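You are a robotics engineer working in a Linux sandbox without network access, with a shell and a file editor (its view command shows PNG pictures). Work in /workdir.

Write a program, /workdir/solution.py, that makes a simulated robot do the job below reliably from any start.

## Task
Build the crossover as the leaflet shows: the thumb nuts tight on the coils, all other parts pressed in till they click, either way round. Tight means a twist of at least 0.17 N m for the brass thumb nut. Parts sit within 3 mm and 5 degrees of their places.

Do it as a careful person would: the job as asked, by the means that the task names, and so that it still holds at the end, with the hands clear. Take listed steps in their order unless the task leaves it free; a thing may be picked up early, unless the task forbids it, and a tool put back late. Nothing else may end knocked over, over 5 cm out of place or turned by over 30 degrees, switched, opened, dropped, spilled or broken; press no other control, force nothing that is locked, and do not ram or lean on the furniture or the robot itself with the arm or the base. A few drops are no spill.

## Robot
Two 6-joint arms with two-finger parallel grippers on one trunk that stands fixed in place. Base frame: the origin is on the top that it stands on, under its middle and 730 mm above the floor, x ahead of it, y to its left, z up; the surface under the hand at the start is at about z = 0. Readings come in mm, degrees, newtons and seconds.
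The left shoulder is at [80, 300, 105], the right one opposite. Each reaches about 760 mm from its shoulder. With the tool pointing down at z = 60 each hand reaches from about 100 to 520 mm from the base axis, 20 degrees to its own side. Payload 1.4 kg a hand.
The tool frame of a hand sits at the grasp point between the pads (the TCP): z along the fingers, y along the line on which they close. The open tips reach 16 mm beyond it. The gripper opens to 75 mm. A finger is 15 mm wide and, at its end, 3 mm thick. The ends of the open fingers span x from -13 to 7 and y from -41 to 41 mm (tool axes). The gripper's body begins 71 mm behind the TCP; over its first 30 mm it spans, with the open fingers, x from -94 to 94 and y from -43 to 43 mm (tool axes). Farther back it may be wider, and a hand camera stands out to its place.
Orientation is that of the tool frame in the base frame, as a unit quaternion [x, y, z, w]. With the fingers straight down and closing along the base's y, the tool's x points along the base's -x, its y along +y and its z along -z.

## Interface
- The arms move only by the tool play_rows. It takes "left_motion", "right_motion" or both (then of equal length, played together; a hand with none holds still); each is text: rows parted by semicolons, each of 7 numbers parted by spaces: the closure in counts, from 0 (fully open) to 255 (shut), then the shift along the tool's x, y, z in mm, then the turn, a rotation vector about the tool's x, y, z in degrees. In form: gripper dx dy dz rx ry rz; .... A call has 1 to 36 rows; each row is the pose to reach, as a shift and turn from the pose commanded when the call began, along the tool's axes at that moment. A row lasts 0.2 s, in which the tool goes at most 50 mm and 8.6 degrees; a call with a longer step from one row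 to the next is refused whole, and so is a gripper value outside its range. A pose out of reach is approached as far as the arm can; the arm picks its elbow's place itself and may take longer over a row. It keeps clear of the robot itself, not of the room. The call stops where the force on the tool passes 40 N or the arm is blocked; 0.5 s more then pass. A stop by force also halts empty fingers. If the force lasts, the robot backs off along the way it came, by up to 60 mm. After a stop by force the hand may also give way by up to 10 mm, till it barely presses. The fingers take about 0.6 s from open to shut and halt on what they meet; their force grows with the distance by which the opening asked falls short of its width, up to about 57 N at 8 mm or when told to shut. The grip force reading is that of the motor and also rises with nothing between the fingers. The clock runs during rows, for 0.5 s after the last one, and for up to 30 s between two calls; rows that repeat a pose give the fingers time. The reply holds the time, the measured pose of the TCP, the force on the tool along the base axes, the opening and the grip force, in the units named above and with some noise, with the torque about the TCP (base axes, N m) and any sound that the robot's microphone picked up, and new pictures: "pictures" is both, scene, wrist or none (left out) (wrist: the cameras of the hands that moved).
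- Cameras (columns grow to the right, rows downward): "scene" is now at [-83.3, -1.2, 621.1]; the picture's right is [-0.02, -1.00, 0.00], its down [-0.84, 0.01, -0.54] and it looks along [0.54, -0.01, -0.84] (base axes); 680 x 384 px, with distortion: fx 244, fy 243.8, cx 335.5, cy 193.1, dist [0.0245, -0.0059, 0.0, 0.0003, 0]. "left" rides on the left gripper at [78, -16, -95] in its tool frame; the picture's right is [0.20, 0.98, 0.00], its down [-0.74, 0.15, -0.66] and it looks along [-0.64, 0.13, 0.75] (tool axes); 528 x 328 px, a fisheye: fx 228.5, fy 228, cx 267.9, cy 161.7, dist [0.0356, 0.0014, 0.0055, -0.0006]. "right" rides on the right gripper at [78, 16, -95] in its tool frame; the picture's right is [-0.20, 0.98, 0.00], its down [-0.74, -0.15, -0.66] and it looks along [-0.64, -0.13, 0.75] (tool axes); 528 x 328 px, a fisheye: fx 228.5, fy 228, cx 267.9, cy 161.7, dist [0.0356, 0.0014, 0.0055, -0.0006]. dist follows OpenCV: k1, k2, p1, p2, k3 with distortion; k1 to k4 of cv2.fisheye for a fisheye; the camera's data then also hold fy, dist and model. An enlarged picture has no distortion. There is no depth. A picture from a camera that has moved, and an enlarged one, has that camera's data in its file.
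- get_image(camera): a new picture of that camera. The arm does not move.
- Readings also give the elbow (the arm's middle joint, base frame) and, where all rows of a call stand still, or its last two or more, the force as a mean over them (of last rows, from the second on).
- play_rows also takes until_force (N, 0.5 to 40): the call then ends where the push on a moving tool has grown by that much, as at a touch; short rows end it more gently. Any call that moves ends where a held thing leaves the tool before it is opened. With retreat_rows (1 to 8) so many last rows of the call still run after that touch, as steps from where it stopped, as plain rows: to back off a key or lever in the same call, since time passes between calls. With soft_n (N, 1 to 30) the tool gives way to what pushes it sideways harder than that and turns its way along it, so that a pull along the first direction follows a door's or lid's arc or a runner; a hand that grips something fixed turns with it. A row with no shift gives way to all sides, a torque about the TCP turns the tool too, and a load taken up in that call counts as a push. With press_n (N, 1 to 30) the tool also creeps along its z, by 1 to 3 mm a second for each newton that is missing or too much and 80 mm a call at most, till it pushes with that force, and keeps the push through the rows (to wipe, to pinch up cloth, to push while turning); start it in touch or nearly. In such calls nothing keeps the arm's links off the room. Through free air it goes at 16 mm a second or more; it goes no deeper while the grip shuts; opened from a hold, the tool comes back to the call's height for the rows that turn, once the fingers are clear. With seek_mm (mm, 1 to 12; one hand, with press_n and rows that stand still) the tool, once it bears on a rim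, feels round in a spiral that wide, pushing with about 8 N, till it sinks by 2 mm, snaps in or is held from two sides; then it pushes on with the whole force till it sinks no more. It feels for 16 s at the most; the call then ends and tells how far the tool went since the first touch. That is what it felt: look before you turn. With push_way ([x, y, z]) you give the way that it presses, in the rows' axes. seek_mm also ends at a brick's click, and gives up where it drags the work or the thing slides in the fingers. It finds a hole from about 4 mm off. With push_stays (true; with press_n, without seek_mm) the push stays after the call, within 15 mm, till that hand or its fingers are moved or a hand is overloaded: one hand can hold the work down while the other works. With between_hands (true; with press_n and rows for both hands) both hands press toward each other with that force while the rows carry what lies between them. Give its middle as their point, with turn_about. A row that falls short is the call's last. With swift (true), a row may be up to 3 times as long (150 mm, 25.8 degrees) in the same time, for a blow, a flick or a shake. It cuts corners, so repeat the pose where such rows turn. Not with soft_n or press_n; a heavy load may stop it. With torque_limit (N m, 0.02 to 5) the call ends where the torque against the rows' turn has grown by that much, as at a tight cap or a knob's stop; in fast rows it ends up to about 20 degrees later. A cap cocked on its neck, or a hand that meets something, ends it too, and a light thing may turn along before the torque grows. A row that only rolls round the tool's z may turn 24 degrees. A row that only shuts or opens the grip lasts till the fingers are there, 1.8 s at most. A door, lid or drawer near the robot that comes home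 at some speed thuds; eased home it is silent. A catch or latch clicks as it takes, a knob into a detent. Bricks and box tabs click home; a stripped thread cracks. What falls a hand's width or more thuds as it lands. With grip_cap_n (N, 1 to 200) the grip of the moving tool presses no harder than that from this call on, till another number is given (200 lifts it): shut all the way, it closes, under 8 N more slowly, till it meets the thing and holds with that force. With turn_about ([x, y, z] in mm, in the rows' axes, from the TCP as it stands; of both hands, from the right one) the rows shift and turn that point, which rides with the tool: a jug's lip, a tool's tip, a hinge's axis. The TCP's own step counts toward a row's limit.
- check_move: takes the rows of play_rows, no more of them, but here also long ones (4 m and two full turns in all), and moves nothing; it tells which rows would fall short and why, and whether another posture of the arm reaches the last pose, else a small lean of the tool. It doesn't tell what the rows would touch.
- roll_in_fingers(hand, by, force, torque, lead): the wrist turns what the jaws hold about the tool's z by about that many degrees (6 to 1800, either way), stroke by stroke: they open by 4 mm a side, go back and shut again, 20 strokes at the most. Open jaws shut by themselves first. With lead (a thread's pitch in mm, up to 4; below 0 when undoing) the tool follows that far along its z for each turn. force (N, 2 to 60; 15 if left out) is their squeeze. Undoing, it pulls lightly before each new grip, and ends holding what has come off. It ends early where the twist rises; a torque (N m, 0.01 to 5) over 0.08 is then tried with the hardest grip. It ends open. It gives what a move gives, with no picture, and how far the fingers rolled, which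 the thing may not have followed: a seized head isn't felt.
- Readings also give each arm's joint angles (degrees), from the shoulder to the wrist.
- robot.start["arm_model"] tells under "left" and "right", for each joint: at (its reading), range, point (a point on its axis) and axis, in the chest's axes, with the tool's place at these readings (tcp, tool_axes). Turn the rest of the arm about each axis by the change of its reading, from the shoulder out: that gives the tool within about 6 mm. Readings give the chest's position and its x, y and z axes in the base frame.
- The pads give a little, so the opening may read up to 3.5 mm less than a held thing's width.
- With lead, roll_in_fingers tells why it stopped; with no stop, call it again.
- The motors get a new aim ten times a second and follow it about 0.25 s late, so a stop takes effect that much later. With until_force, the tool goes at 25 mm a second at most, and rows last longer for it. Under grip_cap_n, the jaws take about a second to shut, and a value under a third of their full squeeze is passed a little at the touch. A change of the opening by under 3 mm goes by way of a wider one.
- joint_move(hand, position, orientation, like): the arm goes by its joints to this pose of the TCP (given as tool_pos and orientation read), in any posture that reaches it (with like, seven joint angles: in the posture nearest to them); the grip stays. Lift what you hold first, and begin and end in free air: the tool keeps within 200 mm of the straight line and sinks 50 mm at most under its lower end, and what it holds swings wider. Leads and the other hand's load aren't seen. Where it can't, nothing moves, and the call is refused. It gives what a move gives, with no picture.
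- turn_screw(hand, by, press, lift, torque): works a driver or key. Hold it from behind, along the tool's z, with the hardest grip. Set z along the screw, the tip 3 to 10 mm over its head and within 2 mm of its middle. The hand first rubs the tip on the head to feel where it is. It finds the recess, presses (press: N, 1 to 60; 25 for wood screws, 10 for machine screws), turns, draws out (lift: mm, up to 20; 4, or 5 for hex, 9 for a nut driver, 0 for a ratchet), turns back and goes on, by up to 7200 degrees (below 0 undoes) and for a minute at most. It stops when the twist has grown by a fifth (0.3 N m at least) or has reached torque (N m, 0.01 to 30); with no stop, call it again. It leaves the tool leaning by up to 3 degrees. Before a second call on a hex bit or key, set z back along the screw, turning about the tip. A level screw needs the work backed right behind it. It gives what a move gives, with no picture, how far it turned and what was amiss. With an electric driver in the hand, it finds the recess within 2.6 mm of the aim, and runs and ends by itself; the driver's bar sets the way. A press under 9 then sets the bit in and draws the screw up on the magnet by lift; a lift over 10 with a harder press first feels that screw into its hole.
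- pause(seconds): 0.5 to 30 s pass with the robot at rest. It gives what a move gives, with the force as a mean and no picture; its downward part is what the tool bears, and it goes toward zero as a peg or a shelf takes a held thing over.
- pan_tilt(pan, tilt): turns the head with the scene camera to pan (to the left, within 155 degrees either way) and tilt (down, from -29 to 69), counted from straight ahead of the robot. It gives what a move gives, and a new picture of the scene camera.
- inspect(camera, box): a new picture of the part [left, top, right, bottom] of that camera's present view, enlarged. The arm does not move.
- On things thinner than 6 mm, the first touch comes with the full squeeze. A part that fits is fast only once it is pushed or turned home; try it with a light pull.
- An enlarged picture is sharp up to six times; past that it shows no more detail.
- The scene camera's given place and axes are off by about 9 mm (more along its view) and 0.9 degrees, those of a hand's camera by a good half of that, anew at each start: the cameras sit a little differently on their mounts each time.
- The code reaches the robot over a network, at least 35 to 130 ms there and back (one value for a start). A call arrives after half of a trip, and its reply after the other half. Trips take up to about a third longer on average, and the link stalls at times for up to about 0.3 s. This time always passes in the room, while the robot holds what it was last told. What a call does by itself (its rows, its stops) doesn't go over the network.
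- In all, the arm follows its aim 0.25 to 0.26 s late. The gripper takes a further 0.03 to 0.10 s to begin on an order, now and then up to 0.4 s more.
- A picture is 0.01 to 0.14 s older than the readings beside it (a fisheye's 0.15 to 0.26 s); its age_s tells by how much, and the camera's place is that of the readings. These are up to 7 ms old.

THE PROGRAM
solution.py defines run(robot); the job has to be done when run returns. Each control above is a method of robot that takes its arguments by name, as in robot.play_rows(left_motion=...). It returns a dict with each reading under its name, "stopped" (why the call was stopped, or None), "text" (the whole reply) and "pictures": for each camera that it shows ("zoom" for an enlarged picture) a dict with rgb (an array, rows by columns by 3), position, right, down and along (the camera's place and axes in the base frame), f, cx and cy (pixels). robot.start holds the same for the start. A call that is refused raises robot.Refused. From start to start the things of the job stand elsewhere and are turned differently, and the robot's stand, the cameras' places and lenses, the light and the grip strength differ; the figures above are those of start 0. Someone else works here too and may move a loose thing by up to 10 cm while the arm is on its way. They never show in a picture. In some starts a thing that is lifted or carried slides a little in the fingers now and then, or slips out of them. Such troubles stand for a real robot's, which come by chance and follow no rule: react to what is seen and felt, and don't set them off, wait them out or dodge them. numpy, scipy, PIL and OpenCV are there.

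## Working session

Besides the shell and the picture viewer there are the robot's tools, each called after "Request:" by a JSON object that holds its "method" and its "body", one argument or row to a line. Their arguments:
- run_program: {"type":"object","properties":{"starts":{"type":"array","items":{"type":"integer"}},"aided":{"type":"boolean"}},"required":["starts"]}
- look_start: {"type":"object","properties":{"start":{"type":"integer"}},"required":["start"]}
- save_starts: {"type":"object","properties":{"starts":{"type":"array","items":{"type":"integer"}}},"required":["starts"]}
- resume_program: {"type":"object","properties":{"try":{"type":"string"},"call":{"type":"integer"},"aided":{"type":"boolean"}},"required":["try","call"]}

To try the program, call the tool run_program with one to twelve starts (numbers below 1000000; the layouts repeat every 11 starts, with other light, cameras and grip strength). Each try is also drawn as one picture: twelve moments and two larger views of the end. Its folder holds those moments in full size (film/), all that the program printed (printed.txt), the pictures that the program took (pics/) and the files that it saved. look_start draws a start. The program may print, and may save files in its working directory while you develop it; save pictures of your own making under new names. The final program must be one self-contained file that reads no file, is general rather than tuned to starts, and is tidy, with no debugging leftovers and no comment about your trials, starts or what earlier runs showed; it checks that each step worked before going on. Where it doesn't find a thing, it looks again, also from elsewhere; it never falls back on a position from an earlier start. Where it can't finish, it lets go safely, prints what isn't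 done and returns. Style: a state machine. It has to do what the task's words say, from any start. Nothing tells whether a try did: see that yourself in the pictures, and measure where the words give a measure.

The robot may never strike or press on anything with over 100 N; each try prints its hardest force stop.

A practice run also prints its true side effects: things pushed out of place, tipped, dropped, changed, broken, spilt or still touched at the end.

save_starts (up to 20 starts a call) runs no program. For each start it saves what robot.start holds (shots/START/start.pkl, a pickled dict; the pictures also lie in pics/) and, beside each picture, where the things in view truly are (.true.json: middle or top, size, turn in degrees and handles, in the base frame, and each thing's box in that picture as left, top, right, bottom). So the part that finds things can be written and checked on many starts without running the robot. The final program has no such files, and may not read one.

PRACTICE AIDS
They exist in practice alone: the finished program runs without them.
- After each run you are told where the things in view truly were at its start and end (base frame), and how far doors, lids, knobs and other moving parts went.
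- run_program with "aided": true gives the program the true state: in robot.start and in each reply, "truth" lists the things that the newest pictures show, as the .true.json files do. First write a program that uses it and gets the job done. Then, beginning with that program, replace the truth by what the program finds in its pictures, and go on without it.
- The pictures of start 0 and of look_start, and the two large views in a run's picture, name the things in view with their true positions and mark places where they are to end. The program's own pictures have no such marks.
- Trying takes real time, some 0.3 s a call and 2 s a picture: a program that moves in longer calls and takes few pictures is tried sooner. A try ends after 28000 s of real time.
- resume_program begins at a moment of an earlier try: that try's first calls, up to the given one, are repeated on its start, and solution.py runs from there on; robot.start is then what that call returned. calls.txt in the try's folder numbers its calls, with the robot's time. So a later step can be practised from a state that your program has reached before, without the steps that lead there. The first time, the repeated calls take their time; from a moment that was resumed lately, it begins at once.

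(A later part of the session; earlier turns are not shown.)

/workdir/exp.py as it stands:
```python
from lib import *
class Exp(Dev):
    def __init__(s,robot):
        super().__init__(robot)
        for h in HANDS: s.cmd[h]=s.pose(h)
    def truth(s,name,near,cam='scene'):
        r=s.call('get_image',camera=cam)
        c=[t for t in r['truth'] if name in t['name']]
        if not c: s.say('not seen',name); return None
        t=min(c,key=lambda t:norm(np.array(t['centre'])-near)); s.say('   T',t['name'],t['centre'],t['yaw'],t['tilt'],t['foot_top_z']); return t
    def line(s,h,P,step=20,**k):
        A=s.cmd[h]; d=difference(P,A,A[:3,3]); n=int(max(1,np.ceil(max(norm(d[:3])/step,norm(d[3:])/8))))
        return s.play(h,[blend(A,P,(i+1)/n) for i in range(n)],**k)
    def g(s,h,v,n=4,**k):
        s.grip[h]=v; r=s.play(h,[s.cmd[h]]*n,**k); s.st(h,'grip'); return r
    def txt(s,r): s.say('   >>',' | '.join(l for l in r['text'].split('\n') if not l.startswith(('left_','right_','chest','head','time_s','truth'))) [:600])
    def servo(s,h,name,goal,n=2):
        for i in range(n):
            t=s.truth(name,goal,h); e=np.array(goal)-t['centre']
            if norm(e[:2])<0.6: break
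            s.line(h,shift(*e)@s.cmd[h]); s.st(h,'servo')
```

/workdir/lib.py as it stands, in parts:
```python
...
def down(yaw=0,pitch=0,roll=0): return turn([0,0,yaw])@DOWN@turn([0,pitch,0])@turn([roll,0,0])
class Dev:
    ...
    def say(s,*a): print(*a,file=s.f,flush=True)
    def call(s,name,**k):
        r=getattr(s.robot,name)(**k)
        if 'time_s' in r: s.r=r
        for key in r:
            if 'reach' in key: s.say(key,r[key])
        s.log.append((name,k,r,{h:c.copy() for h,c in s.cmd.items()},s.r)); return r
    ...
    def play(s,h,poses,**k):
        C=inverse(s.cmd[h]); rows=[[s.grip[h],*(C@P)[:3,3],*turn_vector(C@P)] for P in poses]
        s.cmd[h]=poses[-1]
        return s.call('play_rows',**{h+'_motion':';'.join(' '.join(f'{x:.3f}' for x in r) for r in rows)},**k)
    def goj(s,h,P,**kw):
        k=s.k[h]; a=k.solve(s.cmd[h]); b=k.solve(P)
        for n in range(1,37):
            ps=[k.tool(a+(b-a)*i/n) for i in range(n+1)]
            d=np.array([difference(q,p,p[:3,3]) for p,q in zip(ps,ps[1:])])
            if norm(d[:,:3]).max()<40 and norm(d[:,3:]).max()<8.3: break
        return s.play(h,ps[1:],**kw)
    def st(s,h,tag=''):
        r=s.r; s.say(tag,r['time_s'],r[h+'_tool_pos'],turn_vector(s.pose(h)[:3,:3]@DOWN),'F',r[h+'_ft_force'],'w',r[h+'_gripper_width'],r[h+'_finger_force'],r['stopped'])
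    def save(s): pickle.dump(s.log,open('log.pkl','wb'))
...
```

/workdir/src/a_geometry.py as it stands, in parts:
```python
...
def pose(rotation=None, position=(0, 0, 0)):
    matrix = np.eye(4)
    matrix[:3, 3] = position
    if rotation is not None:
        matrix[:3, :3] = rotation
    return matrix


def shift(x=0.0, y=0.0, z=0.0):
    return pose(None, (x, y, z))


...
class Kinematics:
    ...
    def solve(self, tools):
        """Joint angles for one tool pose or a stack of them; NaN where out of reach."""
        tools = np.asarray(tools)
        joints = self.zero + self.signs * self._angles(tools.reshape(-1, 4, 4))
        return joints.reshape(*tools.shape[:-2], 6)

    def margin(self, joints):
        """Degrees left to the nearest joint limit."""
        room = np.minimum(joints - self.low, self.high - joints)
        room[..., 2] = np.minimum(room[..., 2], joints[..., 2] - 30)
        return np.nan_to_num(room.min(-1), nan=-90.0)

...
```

```bash
cd /workdir && python3 -c "
import pickle
L=pickle.load(open('runs/012_start0/log.pkl','rb'))
for n,k,r,c,s in L:
    if n=='roll_in_fingers' or 'seek_mm' in k: print(n,{a:b for a,b in k.items() if 'motion' not in a}); print('\n'.join(l[:300] for l in r['text'].split('\n') if not l.startswith(('right','chest','truth')))); print()
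" | head -80
```

```text
play_rows {'press_n': 6, 'seek_mm': 4, 'pictures': 'wrist'}
time_s: 54.8
left_tool_pos: [404.0, 77.0, 79.4]
left_orientation: [0.339, 0.941, -0.004, 0.009]
left_ft_force: [-3.1, 1.2, 8.3]
left_mean force: [0.31, 0.63, 6.76]
left_moment: [-0.09, -0.1, -0.03]
left_gripper_width: 23.7
left_finger_force: 56.9
left_joint angles: [33.5, 42.2, 0.0, 57.1, 79.6, 89.8, -6.0]
left_elbow: [224.2, 190.6, 299.5]
left joints allow a turn about the tool's z of: [110.0, -130.0]
the left tool went since the first touch: [0.0, 0.1, -0.2]
head pan, tilt: [-0.9, 57.2]

roll_in_fingers {'hand': 'left', 'by': 360, 'lead': 1.0, 'torque': 0.25, 'force': 15}
time_s: 115.5
left_tool_pos: [397.9, 73.3, 63.5]
left_orientation: [0.981, 0.194, 0.001, -0.009]
left_ft_force: [-0.8, 0.7, -1.0]
left_mean force: [-0.2, 0.39, -0.09]
left_moment: [0.01, -0.03, 0.01]
left_gripper_width: 74.5
left_finger_force: 0.1
left_joint angles: [39.7, 26.5, 0.0, 85.9, 68.3, 90.8, -117.9]
left_elbow: [164.6, 212.3, 340.6]
head pan, tilt: [-0.9, 57.2]
fingers rolled: 92.0
strokes: 4

roll_in_fingers {'hand': 'left', 'by': 360, 'lead': 1.0, 'torque': 0.25, 'force': 15}
time_s: 180.6
left_tool_pos: [393.9, 70.6, 47.0]
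left_orientation: [0.982, 0.188, 0.005, -0.019]
left_ft_force: [0.5, -0.3, 0.0]
left_mean force: [-0.04, 0.16, -0.12]
left_moment: [0.0, -0.01, -0.03]
left_gripper_width: 74.7
left_finger_force: 0.0
left_joint angles: [40.8, 27.3, 0.0, 88.7, 65.3, 91.8, -117.6]
left_elbow: [166.0, 209.3, 337.9]
head pan, tilt: [-0.9, 57.2]
fingers rolled: 3.0
strokes: 3

roll_in_fingers {'hand': 'left', 'by': 360, 'lead': 1.0, 'torque': 0.25, 'force': 15}
time_s: 244.8
left_tool_pos: [392.2, 70.1, 37.7]
left_orientation: [0.983, 0.181, 0.011, -0.024]
left_ft_force: [1.0, -0.2, -0.1]
left_mean force: [-0.03, 0.05, -0.19]
left_moment: [-0.04, 0.01, -0.01]
left_gripper_width: 74.7
left_finger_force: 0.0
left_joint angles: [41.3, 27.6, 0.0, 90.5, 63.3, 92.6, -117.8]
left_elbow: [167.3, 205.2, 337.7]
head pan, tilt: [-0.9, 57.2]
fingers rolled: 3.0
strokes: 3

roll_in_fingers {'hand': 'left', 'by': 360, 'lead': 1.0, 'torque': 0.25, 'force': 15}
time_s: 309.6
left_tool_pos: [387.2, 69.6, 37.1]
left_orientation: [0.984, 0.177, 0.013, -0.033]
left_ft_force: [0.6, -0.6, -0.2]
left_mean force: [0.28, 0.01, 0.48]
left_moment: [0.08, -0.01, 0.0]
left_gripper_width: 74.6
left_finger_force: 0.1
left_joint angles: [42.2, 27.4, 0.0, 91.1, 63.5, 93.4, -117.4]
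left_elbow: [164.8, 205.2, 341.1]
head pan, tilt: [-0.9, 57.2]
fingers rolled: 3.0
strokes: 3
```

View /workdir/runs/012_start0/film.png

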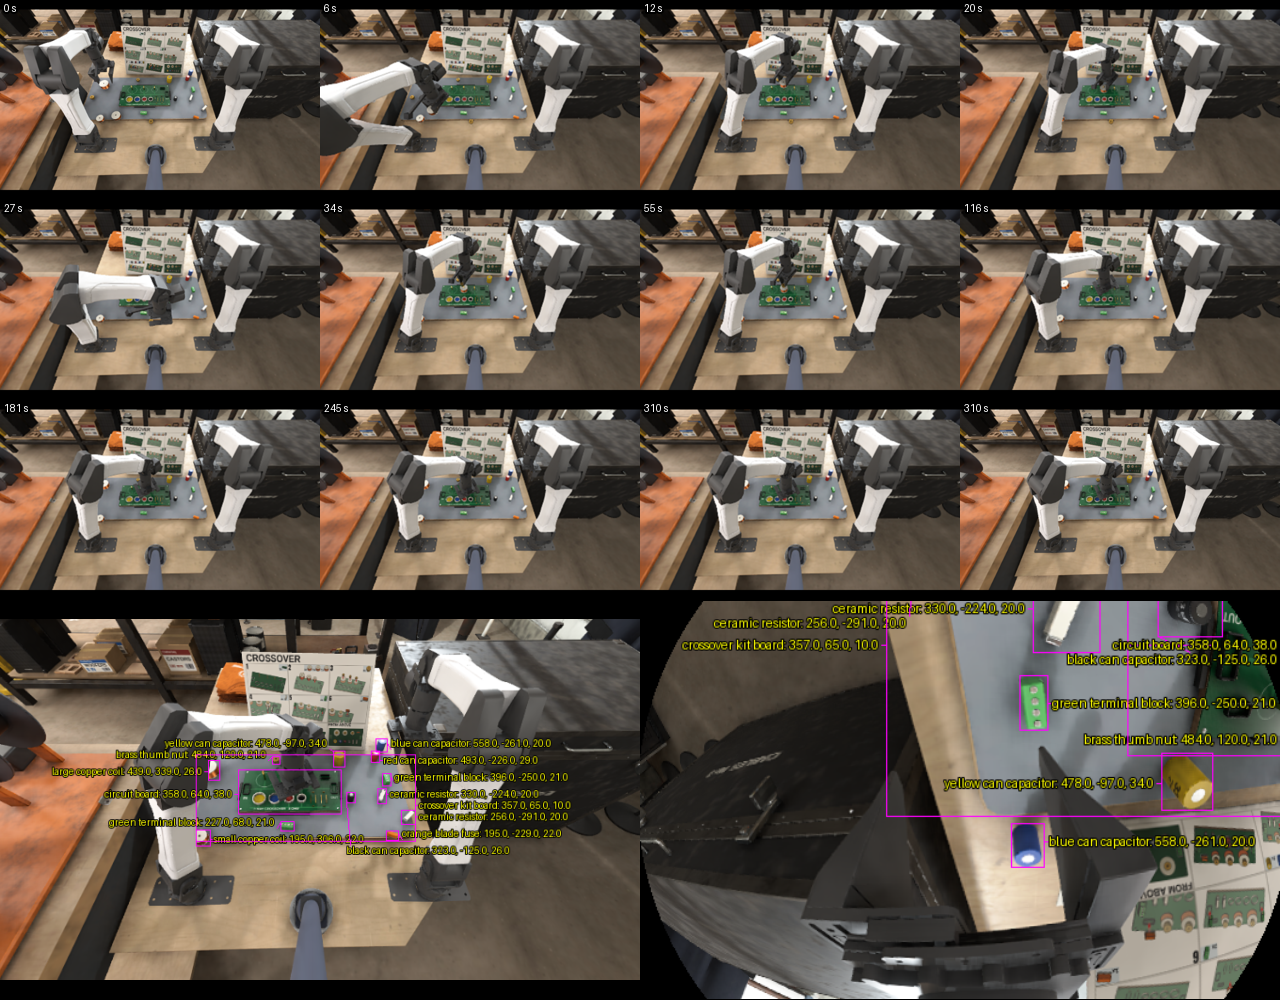

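```bash
cd /workdir && tail -14 runs/012_start0/calls.txt && cat > solution.py <<'EOF'
import sys; sys.path.insert(0,'/workdir')
from exp import *
def run(robot):
    d=Exp(robot); h='left'; k=d.k[h]; d.grip[h]=255
    d.say(k.low,k.high)
    P=d.pose(h); c=P[:3,3].copy()
    for y in range(-180,181,20): d.say(y,k.solve(pose(down(y),c)),k.margin(k.solve(pose(down(y),c))))
    def roll(a,b,**kw):
        n=int(np.ceil(abs(b-a)/15))
        return d.play(h,[pose(down(a+(b-a)*(i+1)/n),c) for i in range(n)],**kw)
    yaw=-40
    for i in range(14):
        r=roll(yaw,-140,torque_limit=0.25,press_n=3); d.st(h,'turn'); d.txt(r); d.say(r['left_moment'])
        t=d.truth('nut',[397,73,50],h)
        if r['stopped']: break
        d.cmd[h]=d.pose(h); c[2]=d.cmd[h][2,3]
        d.g(h,120,2)
        roll(-140,20); yaw=20; d.st(h,'back')
        d.g(h,255,2)
    d.save()
EOF
```

```text
30 34.8 s get_image
31 35.7 s play_rows
32 35.8 s get_image
33 36.6 s play_rows
34 54.8 s play_rows
35 54.9 s get_image
36 115.5 s roll_in_fingers
37 115.6 s get_image
38 180.6 s roll_in_fingers
39 180.6 s get_image
40 244.8 s roll_in_fingers
41 244.8 s get_image
42 309.6 s roll_in_fingers
43 309.6 s get_image
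```

Request:
{"method": "resume_program", "body": {
  "try": "012_start0",
  "call": 34,
  "aided": true
}}

```text
start 0: the program crashed; ended at 60 s after 4 calls; force stops 1, the hardest at 40 N; side effects: none; picture: runs/013_start0/film.png
truly, at the start (base frame, mm): large copper coil middle [439.0, 339.0, 26.0], turned 177.0 degrees; medium copper coil middle [209.0, 220.0, 24.0], turned -47.0 degrees; small copper coil middle [195.0, 306.0, 22.0], turned -26.0 degrees; brass thumb nut middle [339.0, 392.0, 21.0], turned -101.0 degrees; brass thumb nut middle [177.0, 25.0, 10.0], turned -119.0 degrees; brass thumb nut middle [484.0, 120.0, 21.0], turned -150.0 degrees; ceramic resistor middle [330.0, -224.0, 20.0], turned -116.0 degrees; ceramic resistor middle [256.0, -291.0, 20.0], turned -137.0 degrees; green terminal block middle [227.0, 68.0, 21.0], turned -5.0 degrees; green terminal block middle [396.0, -250.0, 21.0], turned 93.0 degrees; orange blade fuse middle [195.0, -229.0, 22.0], turned -110.0 degrees; yellow can capacitor middle [478.0, -97.0, 34.0], turned 41.0 degrees; blue can capacitor middle [558.0, -261.0, 20.0], turned 65.0 degrees; red can capacitor middle [493.0, -226.0, 29.0], turned 13.0 degrees; black can capacitor middle [323.0, -125.0, 26.0], turned 7.0 degrees; circuit board middle [357.0, 65.0, 38.0], turned -90.0 degrees
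truly, at the end (base frame, mm): large copper coil middle [439.0, 339.0, 26.0], turned 177.0 degrees; medium copper coil middle [397.0, 73.0, 35.0], turned -50.0 degrees; small copper coil middle [195.0, 306.0, 22.0], turned -26.0 degrees; brass thumb nut middle [397.0, 73.0, 63.0], turned -172.0 degrees; brass thumb nut middle [484.0, 120.0, 21.0], turned -150.0 degrees; ceramic resistor middle [330.0, -224.0, 20.0], turned -116.0 degrees; ceramic resistor middle [256.0, -291.0, 20.0], turned -137.0 degrees; green terminal block middle [227.0, 68.0, 21.0], turned -5.0 degrees; green terminal block middle [396.0, -250.0, 21.0], turned 93.0 degrees; orange blade fuse middle [195.0, -229.0, 22.0], turned -110.0 degrees; yellow can capacitor middle [478.0, -97.0, 34.0], turned 41.0 degrees; blue can capacitor middle [558.0, -261.0, 20.0], turned 65.0 degrees; red can capacitor middle [493.0, -226.0, 29.0], turned 13.0 degrees; black can capacitor middle [323.0, -125.0, 26.0], turned 7.0 degrees; circuit board middle [357.0, 65.0, 38.0], turned -90.0 degrees; crossover kit board middle [357.0, 65.0, 10.0], turned -90.0 degrees
Traceback (most recent call last):
  File "solution.py", line 18, in run
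    roll(-140,20); yaw=20; d.st(h,'back')
    ~~~~^^^^^^^^^
  File "solution.py", line 10, in roll
    return d.play(h,[pose(down(a+(b-a)*(i+1)/n),c) for i in range(n)],**kw)
           ~~~~~~^^^^^^^^^^^^^^^^^^^^^^^^^^^^^^^^^^^^^^^^^^^^^^^^^^^^^^^^^^
  File "/workdir/lib.py", line 24, in play
    return s.call('play_rows',**{h+'_motion':';'.join(' '.join(f'{x:.3f}' for x in r) for r in rows)},**k)
           ~~~~~~^^^^^^^^^^^^^^^^^^^^^^^^^^^^^^^^^^^^^^^^^^^^^^^^^^^^^^^^^^^^^^^^^^^^^^^^^^^^^^^^^^^^^^^^^
  File "/workdir/lib.py", line 15, in call
    r=getattr(s.robot,name)(**k)
Refused: row 1 steps farther than a row can; nothing moved
```

```bash
cd /workdir && cat runs/013*/log.txt | cut -c1-220
```

```text
[-148.  -88.    2.  -88.    2. -118.] [173. 118. 175.  88. 178. 118.]
-180 [  36.91   22.96   87.26   69.79   90.   -143.09] -25.09299981513533
-160 [  38.46   25.52   83.59   70.89   90.   -121.54] -3.5411226344150464
-140 [  39.26   28.85   78.65   72.49   90.   -100.74] 15.507274287379374
-120 [ 39.29  32.6   72.91  74.5   90.   -80.71] 13.503494026014536
-100 [ 38.62  36.37  66.9   76.73  90.   -61.38] 11.27011239244942
-80 [ 37.38  39.75  61.33  78.92  90.   -42.62] 9.084785340519346
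-60 [ 35.74  42.31  57.02  80.67  90.   -24.26] 7.325287038374995
-40 [33.87 43.6  54.81 81.6  90.   -6.13] 6.403360946631878
-20 [31.94 43.34 55.24 81.41 90.   11.94] 6.58635132513642
0 [30.13 41.61 58.21 80.18 90.   30.13] 7.817904014788226
20 [28.6  38.73 63.03 78.24 90.   48.6 ] 9.759876379996882
40 [27.53 35.18 68.82 76.   90.   67.53] 11.99744398811832
60 [27.06 31.37 74.81 73.82 90.   87.07] 14.18223159041041
80 [ 27.34  27.72  80.35  71.93  90.   107.34] 10.661688407564611
100 [ 28.39  24.6   84.92  70.48  90.   128.39] -10.392261582419422
120 [ 30.15  22.35  88.11  69.54  90.   150.15] -32.15459297920589
140 [ 32.4   21.26  89.63  69.11  90.   172.4 ] -54.40156895004543
160 [  34.78   21.47   89.34   69.19   90.   -165.22] -47.21775646838813
180 [  36.91   22.96   87.26   69.79   90.   -143.09] -25.092999815135357
turn 58.0 [399.8, 72.3, 76.9] [  -2.38    0.3  -139.74] F [2.3, -3.7, 5.1] w 23.3 56.4 None
   >> left joints allow a turn about the tool's z of: [10.0, -230.0] | stops so far: 1, the hardest at 40 N
[0.11, 0.52, 0.05]
   T brass thumb nut [397.0, 73.0, 63.0] -172.0 0 [54.0, 73.0]
grip 59.4 [406.7, 70.7, 72.3] [  -0.74   -0.45 -139.76] F [-0.9, -0.8, -0.4] w 39.7 0.0 None
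```

```bash
cd /workdir && cat > solution.py <<'EOF'
import sys; sys.path.insert(0,'/workdir')
from exp import *
def run(robot):
    d=Exp(robot); h='left'; k=d.k[h]; d.grip[h]=255
    d.say([l for l in robot.start['text'].split('\n') if 'stop' in l])
    P=d.pose(h); c=P[:3,3].copy()
    def roll(a,b,step=8,**kw):
        n=int(np.ceil(abs(b-a)/step))
        return d.play(h,[pose(down(a+(b-a)*(i+1)/n),c) for i in range(n)],**kw)
    try:
      yaw=-40
      for i in range(14):
        r=roll(yaw,-140,torque_limit=0.25,press_n=3); d.st(h,'turn'); d.txt(r); d.say(r['left_moment'])
        t=d.truth('nut',[397,73,50],h)
        if r['stopped']: break
        d.cmd[h]=d.pose(h); c[2]=d.cmd[h][2,3]
        d.g(h,120,2)
        roll(-140,60); yaw=60; d.st(h,'back')
        d.g(h,255,2)
    finally: d.save()
EOF
```

```text
(no output)
```

Request:
{"method": "resume_program", "body": {
  "try": "012_start0",
  "call": 34,
  "aided": true
}}

```text
start 0: the program crashed; ended at 74 s after 9 calls; force stops 0; side effects: xo nut1 is still touched; picture: runs/014_start0/film.png
truly, at the start (base frame, mm): large copper coil middle [439.0, 339.0, 26.0], turned 177.0 degrees; medium copper coil middle [209.0, 220.0, 24.0], turned -47.0 degrees; small copper coil middle [195.0, 306.0, 22.0], turned -26.0 degrees; brass thumb nut middle [339.0, 392.0, 21.0], turned -101.0 degrees; brass thumb nut middle [177.0, 25.0, 10.0], turned -119.0 degrees; brass thumb nut middle [484.0, 120.0, 21.0], turned -150.0 degrees; ceramic resistor middle [330.0, -224.0, 20.0], turned -116.0 degrees; ceramic resistor middle [256.0, -291.0, 20.0], turned -137.0 degrees; green terminal block middle [227.0, 68.0, 21.0], turned -5.0 degrees; green terminal block middle [396.0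, -250.0, 21.0], turned 93.0 degrees; orange blade fuse middle [195.0, -229.0, 22.0], turned -110.0 degrees; yellow can capacitor middle [478.0, -97.0, 34.0], turned 41.0 degrees; blue can capacitor middle [558.0, -261.0, 20.0], turned 65.0 degrees; red can capacitor middle [493.0, -226.0, 29.0], turned 13.0 degrees; black can capacitor middle [323.0, -125.0, 26.0], turned 7.0 degrees; circuit board middle [357.0, 65.0, 38.0], turned -90.0 degrees
truly, at the end (base frame, mm): large copper coil middle [439.0, 339.0, 26.0], turned 177.0 degrees; medium copper coil middle [397.0, 74.0, 35.0], turned -50.0 degrees; small copper coil middle [195.0, 306.0, 22.0], turned -26.0 degrees; brass thumb nut middle [396.0, 73.0, 63.0], turned 167.0 degrees; brass thumb nut middle [484.0, 120.0, 21.0], turned -150.0 degrees; ceramic resistor middle [330.0, -224.0, 20.0], turned -116.0 degrees; ceramic resistor middle [256.0, -291.0, 20.0], turned -137.0 degrees; green terminal block middle [227.0, 68.0, 21.0], turned -5.0 degrees; green terminal block middle [396.0, -250.0, 21.0], turned 93.0 degrees; orange blade fuse middle [195.0, -229.0, 22.0], turned -110.0 degrees; yellow can capacitor middle [478.0, -97.0, 34.0], turned 41.0 degrees; blue can capacitor middle [558.0, -261.0, 20.0], turned 65.0 degrees; red can capacitor middle [493.0, -226.0, 29.0], turned 13.0 degrees; black can capacitor middle [323.0, -125.0, 26.0], turned 7.0 degrees; circuit board middle [356.0, 65.0, 38.0], turned -90.0 degrees; crossover kit board middle [357.0, 65.0, 10.0], turned -90.0 degrees
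Traceback (most recent call last):
  File "solution.py", line 18, in run
    roll(-140,60); yaw=60; d.st(h,'back')
    ~~~~^^^^^^^^^
  File "solution.py", line 9, in roll
    return d.play(h,[pose(down(a+(b-a)*(i+1)/n),c) for i in range(n)],**kw)
           ~~~~~~^^^^^^^^^^^^^^^^^^^^^^^^^^^^^^^^^^^^^^^^^^^^^^^^^^^^^^^^^^
  File "/workdir/lib.py", line 24, in play
    return s.call('play_rows',**{h+'_motion':';'.join(' '.join(f'{x:.3f}' for x in r) for r in rows)},**k)
           ~~~~~~^^^^^^^^^^^^^^^^^^^^^^^^^^^^^^^^^^^^^^^^^^^^^^^^^^^^^^^^^^^^^^^^^^^^^^^^^^^^^^^^^^^^^^^^^
  File "/workdir/lib.py", line 15, in call
    r=getattr(s.robot,name)(**k)
Refused: row 1 steps farther than a row can; nothing moved
```

```bash
cd /workdir && cat runs/014*/log.txt | cut -c1-220
```

```text
['stops so far: 1, the hardest at 40 N']
turn 58.6 [401.0, 73.9, 76.6] [  -2.38    0.45 -139.38] F [-5.1, 2.5, 0.5] w 23.3 56.4 None
   >> left joints allow a turn about the tool's z of: [10.0, -230.0] | stops so far: 1, the hardest at 40 N
[-0.08, 0.07, 0.06]
   T brass thumb nut [397.0, 73.0, 63.0] -172.0 0 [54.0, 73.0]
grip 59.9 [407.6, 70.9, 75.4] [  -0.     -0.6  -140.01] F [-0.7, -1.0, 0.0] w 39.7 0.0 None
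back 65.5 [414.9, 82.8, 68.5] [ 0.72 -3.24 58.96] F [3.3, 0.9, 1.1] w 39.7 0.0 None
grip 67.0 [407.0, 89.1, 68.3] [ 3.23 -2.63 58.8 ] F [0.3, 2.7, 1.0] w 0.3 43.5 None
turn 72.6 [423.6, 66.1, 61.5] [   5.52   -3.88 -140.47] F [1.6, -2.5, 3.2] w 0.3 43.4 None
   >> left joints allow a turn about the tool's z of: [10.0, -230.0] | stops so far: 1, the hardest at 40 N
[-0.05, 0.01, 0.08]
   T brass thumb nut [397.0, 72.0, 63.0] 167.0 0 [54.0, 73.0]
grip 73.9 [435.3, 53.9, 65.3] [   8.09   -8.99 -140.82] F [2.7, -2.7, 3.3] w 39.9 0.1 None
```

```bash
cd /workdir && cat > solution.py <<'EOF'
import sys; sys.path.insert(0,'/workdir')
from exp import *
def run(robot):
    d=Exp(robot); h='left'; k=d.k[h]; d.grip[h]=255
    r=d.play(h,[shift(0,0,-1)@d.cmd[h],shift(0,0,-2)@d.cmd[h]],until_force=0.5); d.st(h,'sync'); d.txt(r)
    if not r['stopped']: r=d.play(h,[shift(0,0,-i)@d.cmd[h] for i in range(1,9)],until_force=0.5); d.st(h,'sync'); d.txt(r)
    d.cmd[h]=d.pose(h); c=np.array([401.,75,78])
    def roll(a,b,step=8,**kw):
        n=int(np.ceil(abs(b-a)/step))
        return d.play(h,[pose(down(a+(b-a)*(i+1)/n),c) for i in range(n)],**kw)
    try:
      yaw=-40; d.line(h,pose(down(yaw),c)); d.st(h,'centre')
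      for i in range(14):
        r=roll(yaw,-140,torque_limit=0.25); d.st(h,'turn'); d.say(r['left_moment'])
        t=d.truth('nut',[397,73,50],h)
        if r['stopped']: d.txt(r); break
        c[2]=t['centre'][2]+15
        d.g(h,120,2)
        roll(-140,60,16); yaw=60; d.st(h,'back')
        d.g(h,255,2)
    finally: d.save()
EOF
```

```text
(no output)
```

Request:
{"method": "resume_program", "body": {
  "try": "012_start0",
  "call": 34,
  "aided": true
}}

```text
start 0: the program crashed; ended at 85 s after 16 calls; force stops 0; side effects: none; picture: runs/015_start0/film.png
truly, at the start (base frame, mm): large copper coil middle [439.0, 339.0, 26.0], turned 177.0 degrees; medium copper coil middle [209.0, 220.0, 24.0], turned -47.0 degrees; small copper coil middle [195.0, 306.0, 22.0], turned -26.0 degrees; brass thumb nut middle [339.0, 392.0, 21.0], turned -101.0 degrees; brass thumb nut middle [177.0, 25.0, 10.0], turned -119.0 degrees; brass thumb nut middle [484.0, 120.0, 21.0], turned -150.0 degrees; ceramic resistor middle [330.0, -224.0, 20.0], turned -116.0 degrees; ceramic resistor middle [256.0, -291.0, 20.0], turned -137.0 degrees; green terminal block middle [227.0, 68.0, 21.0], turned -5.0 degrees; green terminal block middle [396.0, -250.0, 21.0], turned 93.0 degrees; orange blade fuse middle [195.0, -229.0, 22.0], turned -110.0 degrees; yellow can capacitor middle [478.0, -97.0, 34.0], turned 41.0 degrees; blue can capacitor middle [558.0, -261.0, 20.0], turned 65.0 degrees; red can capacitor middle [493.0, -226.0, 29.0], turned 13.0 degrees; black can capacitor middle [323.0, -125.0, 26.0], turned 7.0 degrees; circuit board middle [357.0, 65.0, 38.0], turned -90.0 degrees
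truly, at the end (base frame, mm): large copper coil middle [439.0, 339.0, 26.0], turned 177.0 degrees; medium copper coil middle [398.0, 73.0, 35.0], turned -50.0 degrees; small copper coil middle [195.0, 306.0, 22.0], turned -26.0 degrees; brass thumb nut middle [398.0, 72.0, 62.0], turned 148.0 degrees; brass thumb nut middle [484.0, 120.0, 21.0], turned -150.0 degrees; ceramic resistor middle [330.0, -224.0, 20.0], turned -116.0 degrees; ceramic resistor middle [256.0, -291.0, 20.0], turned -137.0 degrees; green terminal block middle [227.0, 68.0, 21.0], turned -5.0 degrees; green terminal block middle [396.0, -250.0, 21.0], turned 93.0 degrees; orange blade fuse middle [195.0, -229.0, 22.0], turned -110.0 degrees; yellow can capacitor middle [478.0, -97.0, 34.0], turned 41.0 degrees; blue can capacitor middle [558.0, -261.0, 20.0], turned 65.0 degrees; red can capacitor middle [493.0, -226.0, 29.0], turned 13.0 degrees; black can capacitor middle [323.0, -125.0, 26.0], turned 7.0 degrees; circuit board middle [358.0, 64.0, 38.0], turned -90.0 degrees; crossover kit board middle [357.0, 65.0, 10.0], turned -90.0 degrees
Traceback (most recent call last):
  File "solution.py", line 19, in run
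    roll(-140,60,16); yaw=60; d.st(h,'back')
    ~~~~^^^^^^^^^^^^
  File "solution.py", line 10, in roll
    return d.play(h,[pose(down(a+(b-a)*(i+1)/n),c) for i in range(n)],**kw)
           ~~~~~~^^^^^^^^^^^^^^^^^^^^^^^^^^^^^^^^^^^^^^^^^^^^^^^^^^^^^^^^^^
  File "/workdir/lib.py", line 24, in play
    return s.call('play_rows',**{h+'_motion':';'.join(' '.join(f'{x:.3f}' for x in r) for r in rows)},**k)
           ~~~~~~^^^^^^^^^^^^^^^^^^^^^^^^^^^^^^^^^^^^^^^^^^^^^^^^^^^^^^^^^^^^^^^^^^^^^^^^^^^^^^^^^^^^^^^^^
  File "/workdir/lib.py", line 15, in call
    r=getattr(s.robot,name)(**k)
Refused: row 1 steps farther than a row can; nothing moved
```

```bash
cd /workdir && cat runs/015*/log.txt | cut -c1-220
```

```text
sync 56.2 [402.8, 76.3, 80.1] [ -0.58  -0.12 -39.73] F [-0.3, -0.3, -1.3] w 23.5 56.0 stopped in row 1 (left hand): the force on the tool changed by as much as was asked; the commanded pose now lies on the row's line, as
   >> left joints allow a turn about the tool's z of: [110.0, -130.0] | stops so far: 1, the hardest at 40 N | stopped in row 1 (left hand): the force on the tool changed by as much as was asked; the commanded pose now l
centre 57.0 [402.3, 75.7, 79.6] [ -0.47  -0.12 -39.77] F [2.6, 1.2, 3.8] w 23.5 56.7 None
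turn 60.2 [399.9, 73.6, 76.3] [  -1.34   -0.6  -139.61] F [1.0, -1.9, 2.7] w 24.1 57.0 None
[0.19, 0.34, 0.04]
   T brass thumb nut [397.0, 73.0, 63.0] -172.0 0 [54.0, 73.0]
grip 61.5 [398.6, 74.0, 76.7] [  -1.34   -0.15 -139.61] F [-0.1, 1.0, -0.4] w 39.7 0.1 None
back 64.9 [400.7, 74.2, 76.2] [ 0.72  0.24 59.84] F [-3.7, 2.3, -1.4] w 39.7 0.2 None
grip 66.1 [397.9, 76.2, 76.1] [ 1.08  0.72 59.9 ] F [0.7, -1.1, 0.5] w 23.6 56.7 None
turn 71.7 [401.5, 74.4, 75.8] [  -0.6    -0.15 -139.76] F [0.1, 0.1, -0.1] w 23.6 57.0 None
[0.27, 0.5, 0.07]
   T brass thumb nut [397.0, 72.0, 64.0] -12.0 1 [55.0, 74.0]
grip 73.0 [401.2, 74.1, 75.9] [  -0.45   -0.   -140.01] F [0.9, -0.3, -0.4] w 39.7 0.0 None
back 76.2 [401.1, 74.2, 77.4] [ 0.12  0.   59.75] F [3.4, -2.2, 1.0] w 39.7 0.0 None
grip 77.4 [397.6, 75.9, 77.3] [ 1.08  0.72 59.74] F [-1.2, 0.7, -0.1] w 23.1 57.4 None
turn 83.0 [402.1, 73.8, 75.0] [  -0.89   -0.15 -139.76] F [0.0, 1.1, 0.1] w 23.5 57.2 None
[0.07, 0.28, 0.04]
   T brass thumb nut [398.0, 72.0, 62.0] 148.0 0 [53.0, 72.0]
grip 84.4 [401.5, 75.1, 74.8] [  -0.74   -0.   -139.76] F [1.8, -1.0, 0.6] w 39.2 0.1 None
```

```bash
cd /workdir && python3 -c "
import pickle
L=pickle.load(open('runs/015_start0/log.pkl','rb'))
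print(L[1][2]['stopped'])" && sed -i 's/d.g(h,120,2)/d.g(h,120,2); d.line(h,pose(down(-140),c))/; s/range(14)/range(24)/' solution.py
```

```text
stopped in row 1 (left hand): the force on the tool changed by as much as was asked; the commanded pose now lies on the row's line, as far along as the tool got
```

Request:
{"method": "resume_program", "body": {
  "try": "012_start0",
  "call": 34,
  "aided": true
}}

```text
start 0: the program ran to its end; ended at 193 s after 70 calls; force stops 0; side effects: xo nut1 is still touched; picture: runs/016_start0/film.png
truly, at the start (base frame, mm): large copper coil middle [439.0, 339.0, 26.0], turned 177.0 degrees; medium copper coil middle [209.0, 220.0, 24.0], turned -47.0 degrees; small copper coil middle [195.0, 306.0, 22.0], turned -26.0 degrees; brass thumb nut middle [339.0, 392.0, 21.0], turned -101.0 degrees; brass thumb nut middle [177.0, 25.0, 10.0], turned -119.0 degrees; brass thumb nut middle [484.0, 120.0, 21.0], turned -150.0 degrees; ceramic resistor middle [330.0, -224.0, 20.0], turned -116.0 degrees; ceramic resistor middle [256.0, -291.0, 20.0], turned -137.0 degrees; green terminal block middle [227.0, 68.0, 21.0], turned -5.0 degrees; green terminal block middle [396.0, -250.0, 21.0], turned 93.0 degrees; orange blade fuse middle [195.0, -229.0, 22.0], turned -110.0 degrees; yellow can capacitor middle [478.0, -97.0, 34.0], turned 41.0 degrees; blue can capacitor middle [558.0, -261.0, 20.0], turned 65.0 degrees; red can capacitor middle [493.0, -226.0, 29.0], turned 13.0 degrees; black can capacitor middle [323.0, -125.0, 26.0], turned 7.0 degrees; circuit board middle [357.0, 65.0, 38.0], turned -90.0 degrees
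truly, at the end (base frame, mm): large copper coil middle [439.0, 339.0, 26.0], turned 177.0 degrees; medium copper coil middle [397.0, 72.0, 35.0], turned -50.0 degrees; small copper coil middle [195.0, 306.0, 22.0], turned -26.0 degrees; brass thumb nut middle [398.0, 72.0, 57.0], turned -90.0 degrees; brass thumb nut middle [484.0, 120.0, 21.0], turned -150.0 degrees; ceramic resistor middle [330.0, -224.0, 20.0], turned -116.0 degrees; ceramic resistor middle [256.0, -291.0, 20.0], turned -137.0 degrees; green terminal block middle [227.0, 68.0, 21.0], turned -5.0 degrees; green terminal block middle [396.0, -250.0, 21.0], turned 93.0 degrees; orange blade fuse middle [195.0, -229.0, 22.0], turned -110.0 degrees; yellow can capacitor middle [478.0, -97.0, 34.0], turned 41.0 degrees; blue can capacitor middle [558.0, -261.0, 20.0], turned 65.0 degrees; red can capacitor middle [493.0, -226.0, 29.0], turned 13.0 degrees; black can capacitor middle [323.0, -125.0, 26.0], turned 7.0 degrees; circuit board middle [358.0, 64.0, 38.0], turned -90.0 degrees; crossover kit board middle [357.0, 65.0, 10.0], turned -90.0 degrees
```

```bash
cd /workdir && cat runs/016*/log.txt | grep -v '^grip\|^back' | cut -c1-260
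```

```text
sync 56.3 [402.8, 76.3, 80.1] [ -0.58  -0.12 -39.73] F [-0.4, -0.3, -1.5] w 23.5 56.0 stopped in row 1 (left hand): the force on the tool changed by as much as was asked; the commanded pose now lies on the row's line, as far along as the tool got
   >> left joints allow a turn about the tool's z of: [110.0, -130.0] | stops so far: 1, the hardest at 40 N | stopped in row 1 (left hand): the force on the tool changed by as much as was asked; the commanded pose now lies on the row's line, as far along as t
centre 57.1 [402.4, 75.8, 79.8] [ -0.35  -0.12 -39.77] F [-1.5, 3.4, 0.1] w 23.5 56.7 None
turn 60.3 [399.4, 72.8, 76.6] [  -1.34   -0.3  -139.14] F [0.7, -1.0, 1.3] w 24.1 57.0 None
[-0.17, -0.06, 0.03]
   T brass thumb nut [397.0, 73.0, 63.0] -172.0 0 [54.0, 73.0]
turn 72.5 [401.0, 74.5, 75.8] [  -1.04   -0.   -139.5 ] F [3.4, -2.5, -0.4] w 23.6 56.6 None
[0.22, 0.52, 0.06]
   T brass thumb nut [396.0, 73.0, 64.0] -10.0 1 [55.0, 74.0]
turn 84.9 [401.7, 73.8, 74.0] [  -1.19   -0.15 -139.76] F [4.2, -2.9, 1.0] w 23.4 57.1 None
[0.05, 0.32, 0.04]
   T brass thumb nut [398.0, 72.0, 62.0] 149.0 0 [53.0, 72.0]
turn 97.0 [402.1, 73.7, 71.9] [  -1.04    0.45 -139.61] F [5.3, -3.2, 0.3] w 23.5 57.4 None
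[0.24, 0.36, 0.06]
   T brass thumb nut [398.0, 72.0, 62.0] -52.0 0 [52.0, 71.0]
turn 109.2 [401.5, 74.2, 74.9] [  -0.74   -0.   -140.01] F [7.8, -4.1, 2.0] w 23.7 57.5 None
[0.27, 0.73, -0.01]
   T brass thumb nut [397.0, 72.0, 63.0] 108.0 1 [53.0, 73.0]
turn 121.5 [402.5, 73.9, 74.4] [  -0.45    0.3  -139.4 ] F [7.5, -3.5, 1.6] w 23.6 56.8 None
[0.17, 0.48, 0.07]
   T brass thumb nut [398.0, 72.0, 60.0] -92.0 0 [51.0, 70.0]
turn 133.7 [402.6, 74.6, 71.3] [  -0.74    0.15 -139.76] F [5.2, -4.5, 1.5] w 23.7 57.1 None
[0.41, 0.54, 0.05]
   T brass thumb nut [398.0, 72.0, 60.0] 66.0 0 [50.0, 69.0]
turn 145.8 [401.5, 73.9, 71.6] [  -0.89   -0.   -139.87] F [6.5, -4.8, 1.8] w 23.7 57.0 None
[0.41, 0.65, 0.09]
   T brass thumb nut [397.0, 72.0, 61.0] -133.0 1 [51.0, 71.0]
turn 158.0 [400.2, 73.1, 73.6] [  -1.34   -0.45 -139.61] F [4.2, -3.0, 1.0] w 23.0 56.6 None
[0.27, 0.63, 0.04]
   T brass thumb nut [396.0, 72.0, 61.0] 28.0 1 [52.0, 71.0]
turn 170.2 [401.8, 73.9, 71.6] [  -0.89    0.3  -139.86] F [4.0, -1.8, -0.2] w 23.8 57.0 None
[0.34, 0.47, 0.06]
   T brass thumb nut [397.0, 72.0, 59.0] -173.0 0 [49.0, 68.0]
turn 182.4 [401.6, 73.9, 71.2] [  -0.74   -0.   -139.5 ] F [4.0, -2.6, 1.2] w 24.1 56.8 None
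[0.34, 0.62, 0.07]
   T brass thumb nut [397.0, 72.0, 59.0] -13.0 1 [49.0, 69.0]
turn 192.3 [400.0, 76.7, 72.3] [ -0.12   0.81 -18.42] F [2.5, -1.1, 1.2] w 23.1 57.4 stopped in row 11 (left hand): the torque grew by the amount asked; the commanded pose is now the measured one
[-0.15, 0.11, -0.09]
   T brass thumb nut [398.0, 72.0, 57.0] -90.0 0 [48.0, 67.0]
   >> left joints allow a turn about the tool's z of: [130.0, -100.0] | stops so far: 1, the hardest at 40 N | stopped in row 11 (left hand): the torque grew by the amount asked; the commanded pose is now the measured one
```

```bash
cd /workdir && cat > solution.py <<'EOF'
import sys; sys.path.insert(0,'/workdir')
from exp import *
def run(robot):
    d=Exp(robot); h='right'; k=d.k[h]; t0=time.time()
    def sync():
        P=pose(d.cmd[h][:3,:3],d.pose(h)[:3,3])
        r=d.call('joint_move',hand=h,position=list(P[:3,3]),orientation=list(Rotation.from_matrix(P[:3,:3]).as_quat())); d.cmd[h]=P; d.st(h,'sync'); d.txt(r)
    def job(name,at,yaw,gz,goal,yaw2,half,w,off):
        d.grip[h]=int(255-w/75*255)
        d.goj(h,pose(down(yaw),[*at,100])); d.line(h,pose(down(yaw),[*at,gz])); d.st(h,'down')
        d.g(h,255); d.line(h,pose(down(yaw),[*at,100])); d.st(h,'up'); t=d.truth(name,[*at,100],h)
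        d.goj(h,pose(down(yaw2),[*goal,85])); d.st(h,'over')
        d.servo(h,name,[goal[0]+off[0],goal[1]+off[1],23+half+12],4)
        r=d.play(h,[d.cmd[h]]*10,press_n=20,seek_mm=4); d.st(h,'seek'); d.txt(r)
        d.truth(name,[*goal,40],h)
        if r['stopped'] and 'measured' in r['stopped']: d.cmd[h]=d.pose(h)
        r=d.play(h,[d.cmd[h]]*10,press_n=25); d.st(h,'press'); d.txt(r)
        d.truth(name,[*goal,40],h)
        d.g(h,int(255-w/75*255)); d.line(h,shift(0,0,60)@d.cmd[h]); d.st(h,'clear'); sync()
        d.truth(name,[*goal,40],h); d.say('real',time.time()-t0)
    try:
        job('resistor',(330,-224),-116+90+0,36,(317,-7),0,8.5,40,(0,0))
        job('black',(323,-125),40,42,(320,29),40,15,45,(2,0))
        job('terminal',(396,-250),3,36,(357,-74),0,10,40,(0,2))
        job('fuse',(195,-229),70,38,(405,-47),90,11,40,(0,0))
    finally: d.save()
EOF
```

```text
(no output)
```

Request:
{"method": "run_program", "body": {
  "starts": [0],
  "aided": true
}}

```text
start 0: the program ran to its end; ended at 132 s after 85 calls; force stops 1, the hardest at 40 N; side effects: none; picture: runs/017_start0/film.png
truly, at the start (base frame, mm): large copper coil middle [439.0, 339.0, 26.0], turned 177.0 degrees; medium copper coil middle [209.0, 220.0, 24.0], turned -47.0 degrees; small copper coil middle [195.0, 306.0, 22.0], turned -26.0 degrees; brass thumb nut middle [339.0, 392.0, 21.0], turned -101.0 degrees; brass thumb nut middle [177.0, 25.0, 10.0], turned -119.0 degrees; brass thumb nut middle [484.0, 120.0, 21.0], turned -150.0 degrees; ceramic resistor middle [330.0, -224.0, 20.0], turned -116.0 degrees; ceramic resistor middle [256.0, -291.0, 20.0], turned -137.0 degrees; green terminal block middle [227.0, 68.0, 21.0], turned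 -5.0 degrees; green terminal block middle [396.0, -250.0, 21.0], turned 93.0 degrees; orange blade fuse middle [195.0, -229.0, 22.0], turned -110.0 degrees; yellow can capacitor middle [478.0, -97.0, 34.0], turned 41.0 degrees; blue can capacitor middle [558.0, -261.0, 20.0], turned 65.0 degrees; red can capacitor middle [493.0, -226.0, 29.0], turned 13.0 degrees; black can capacitor middle [323.0, -125.0, 26.0], turned 7.0 degrees; circuit board middle [357.0, 65.0, 38.0], turned -90.0 degrees
truly, at the end (base frame, mm): large copper coil middle [439.0, 339.0, 26.0], turned 177.0 degrees; medium copper coil middle [209.0, 220.0, 24.0], turned -47.0 degrees; small copper coil middle [195.0, 306.0, 22.0], turned -26.0 degrees; brass thumb nut middle [339.0, 392.0, 21.0], turned -101.0 degrees; brass thumb nut middle [177.0, 25.0, 10.0], turned -119.0 degrees; brass thumb nut middle [484.0, 120.0, 21.0], turned -150.0 degrees; ceramic resistor middle [334.0, -57.0, 45.0], turned -51.0 degrees; green terminal block middle [366.0, -68.0, 50.0], turned 86.0 degrees; orange blade fuse middle [411.0, -46.0, 39.0], turned -87.0 degrees; yellow can capacitor middle [538.0, -78.0, 18.0], turned 179.0 degrees; blue can capacitor middle [558.0, -261.0, 20.0], turned 65.0 degrees; red can capacitor middle [493.0, -226.0, 29.0], turned 13.0 degrees; black can capacitor middle [326.0, -150.0, 22.0], turned 7.0 degrees; circuit board middle [324.0, 25.0, 49.0], turned -53.0 degrees; crossover kit board middle [357.0, 65.0, 10.0], turned -90.0 degrees; crossover leaflet middle [651.0, 3.0, 133.0], turned -92.0 degrees
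```

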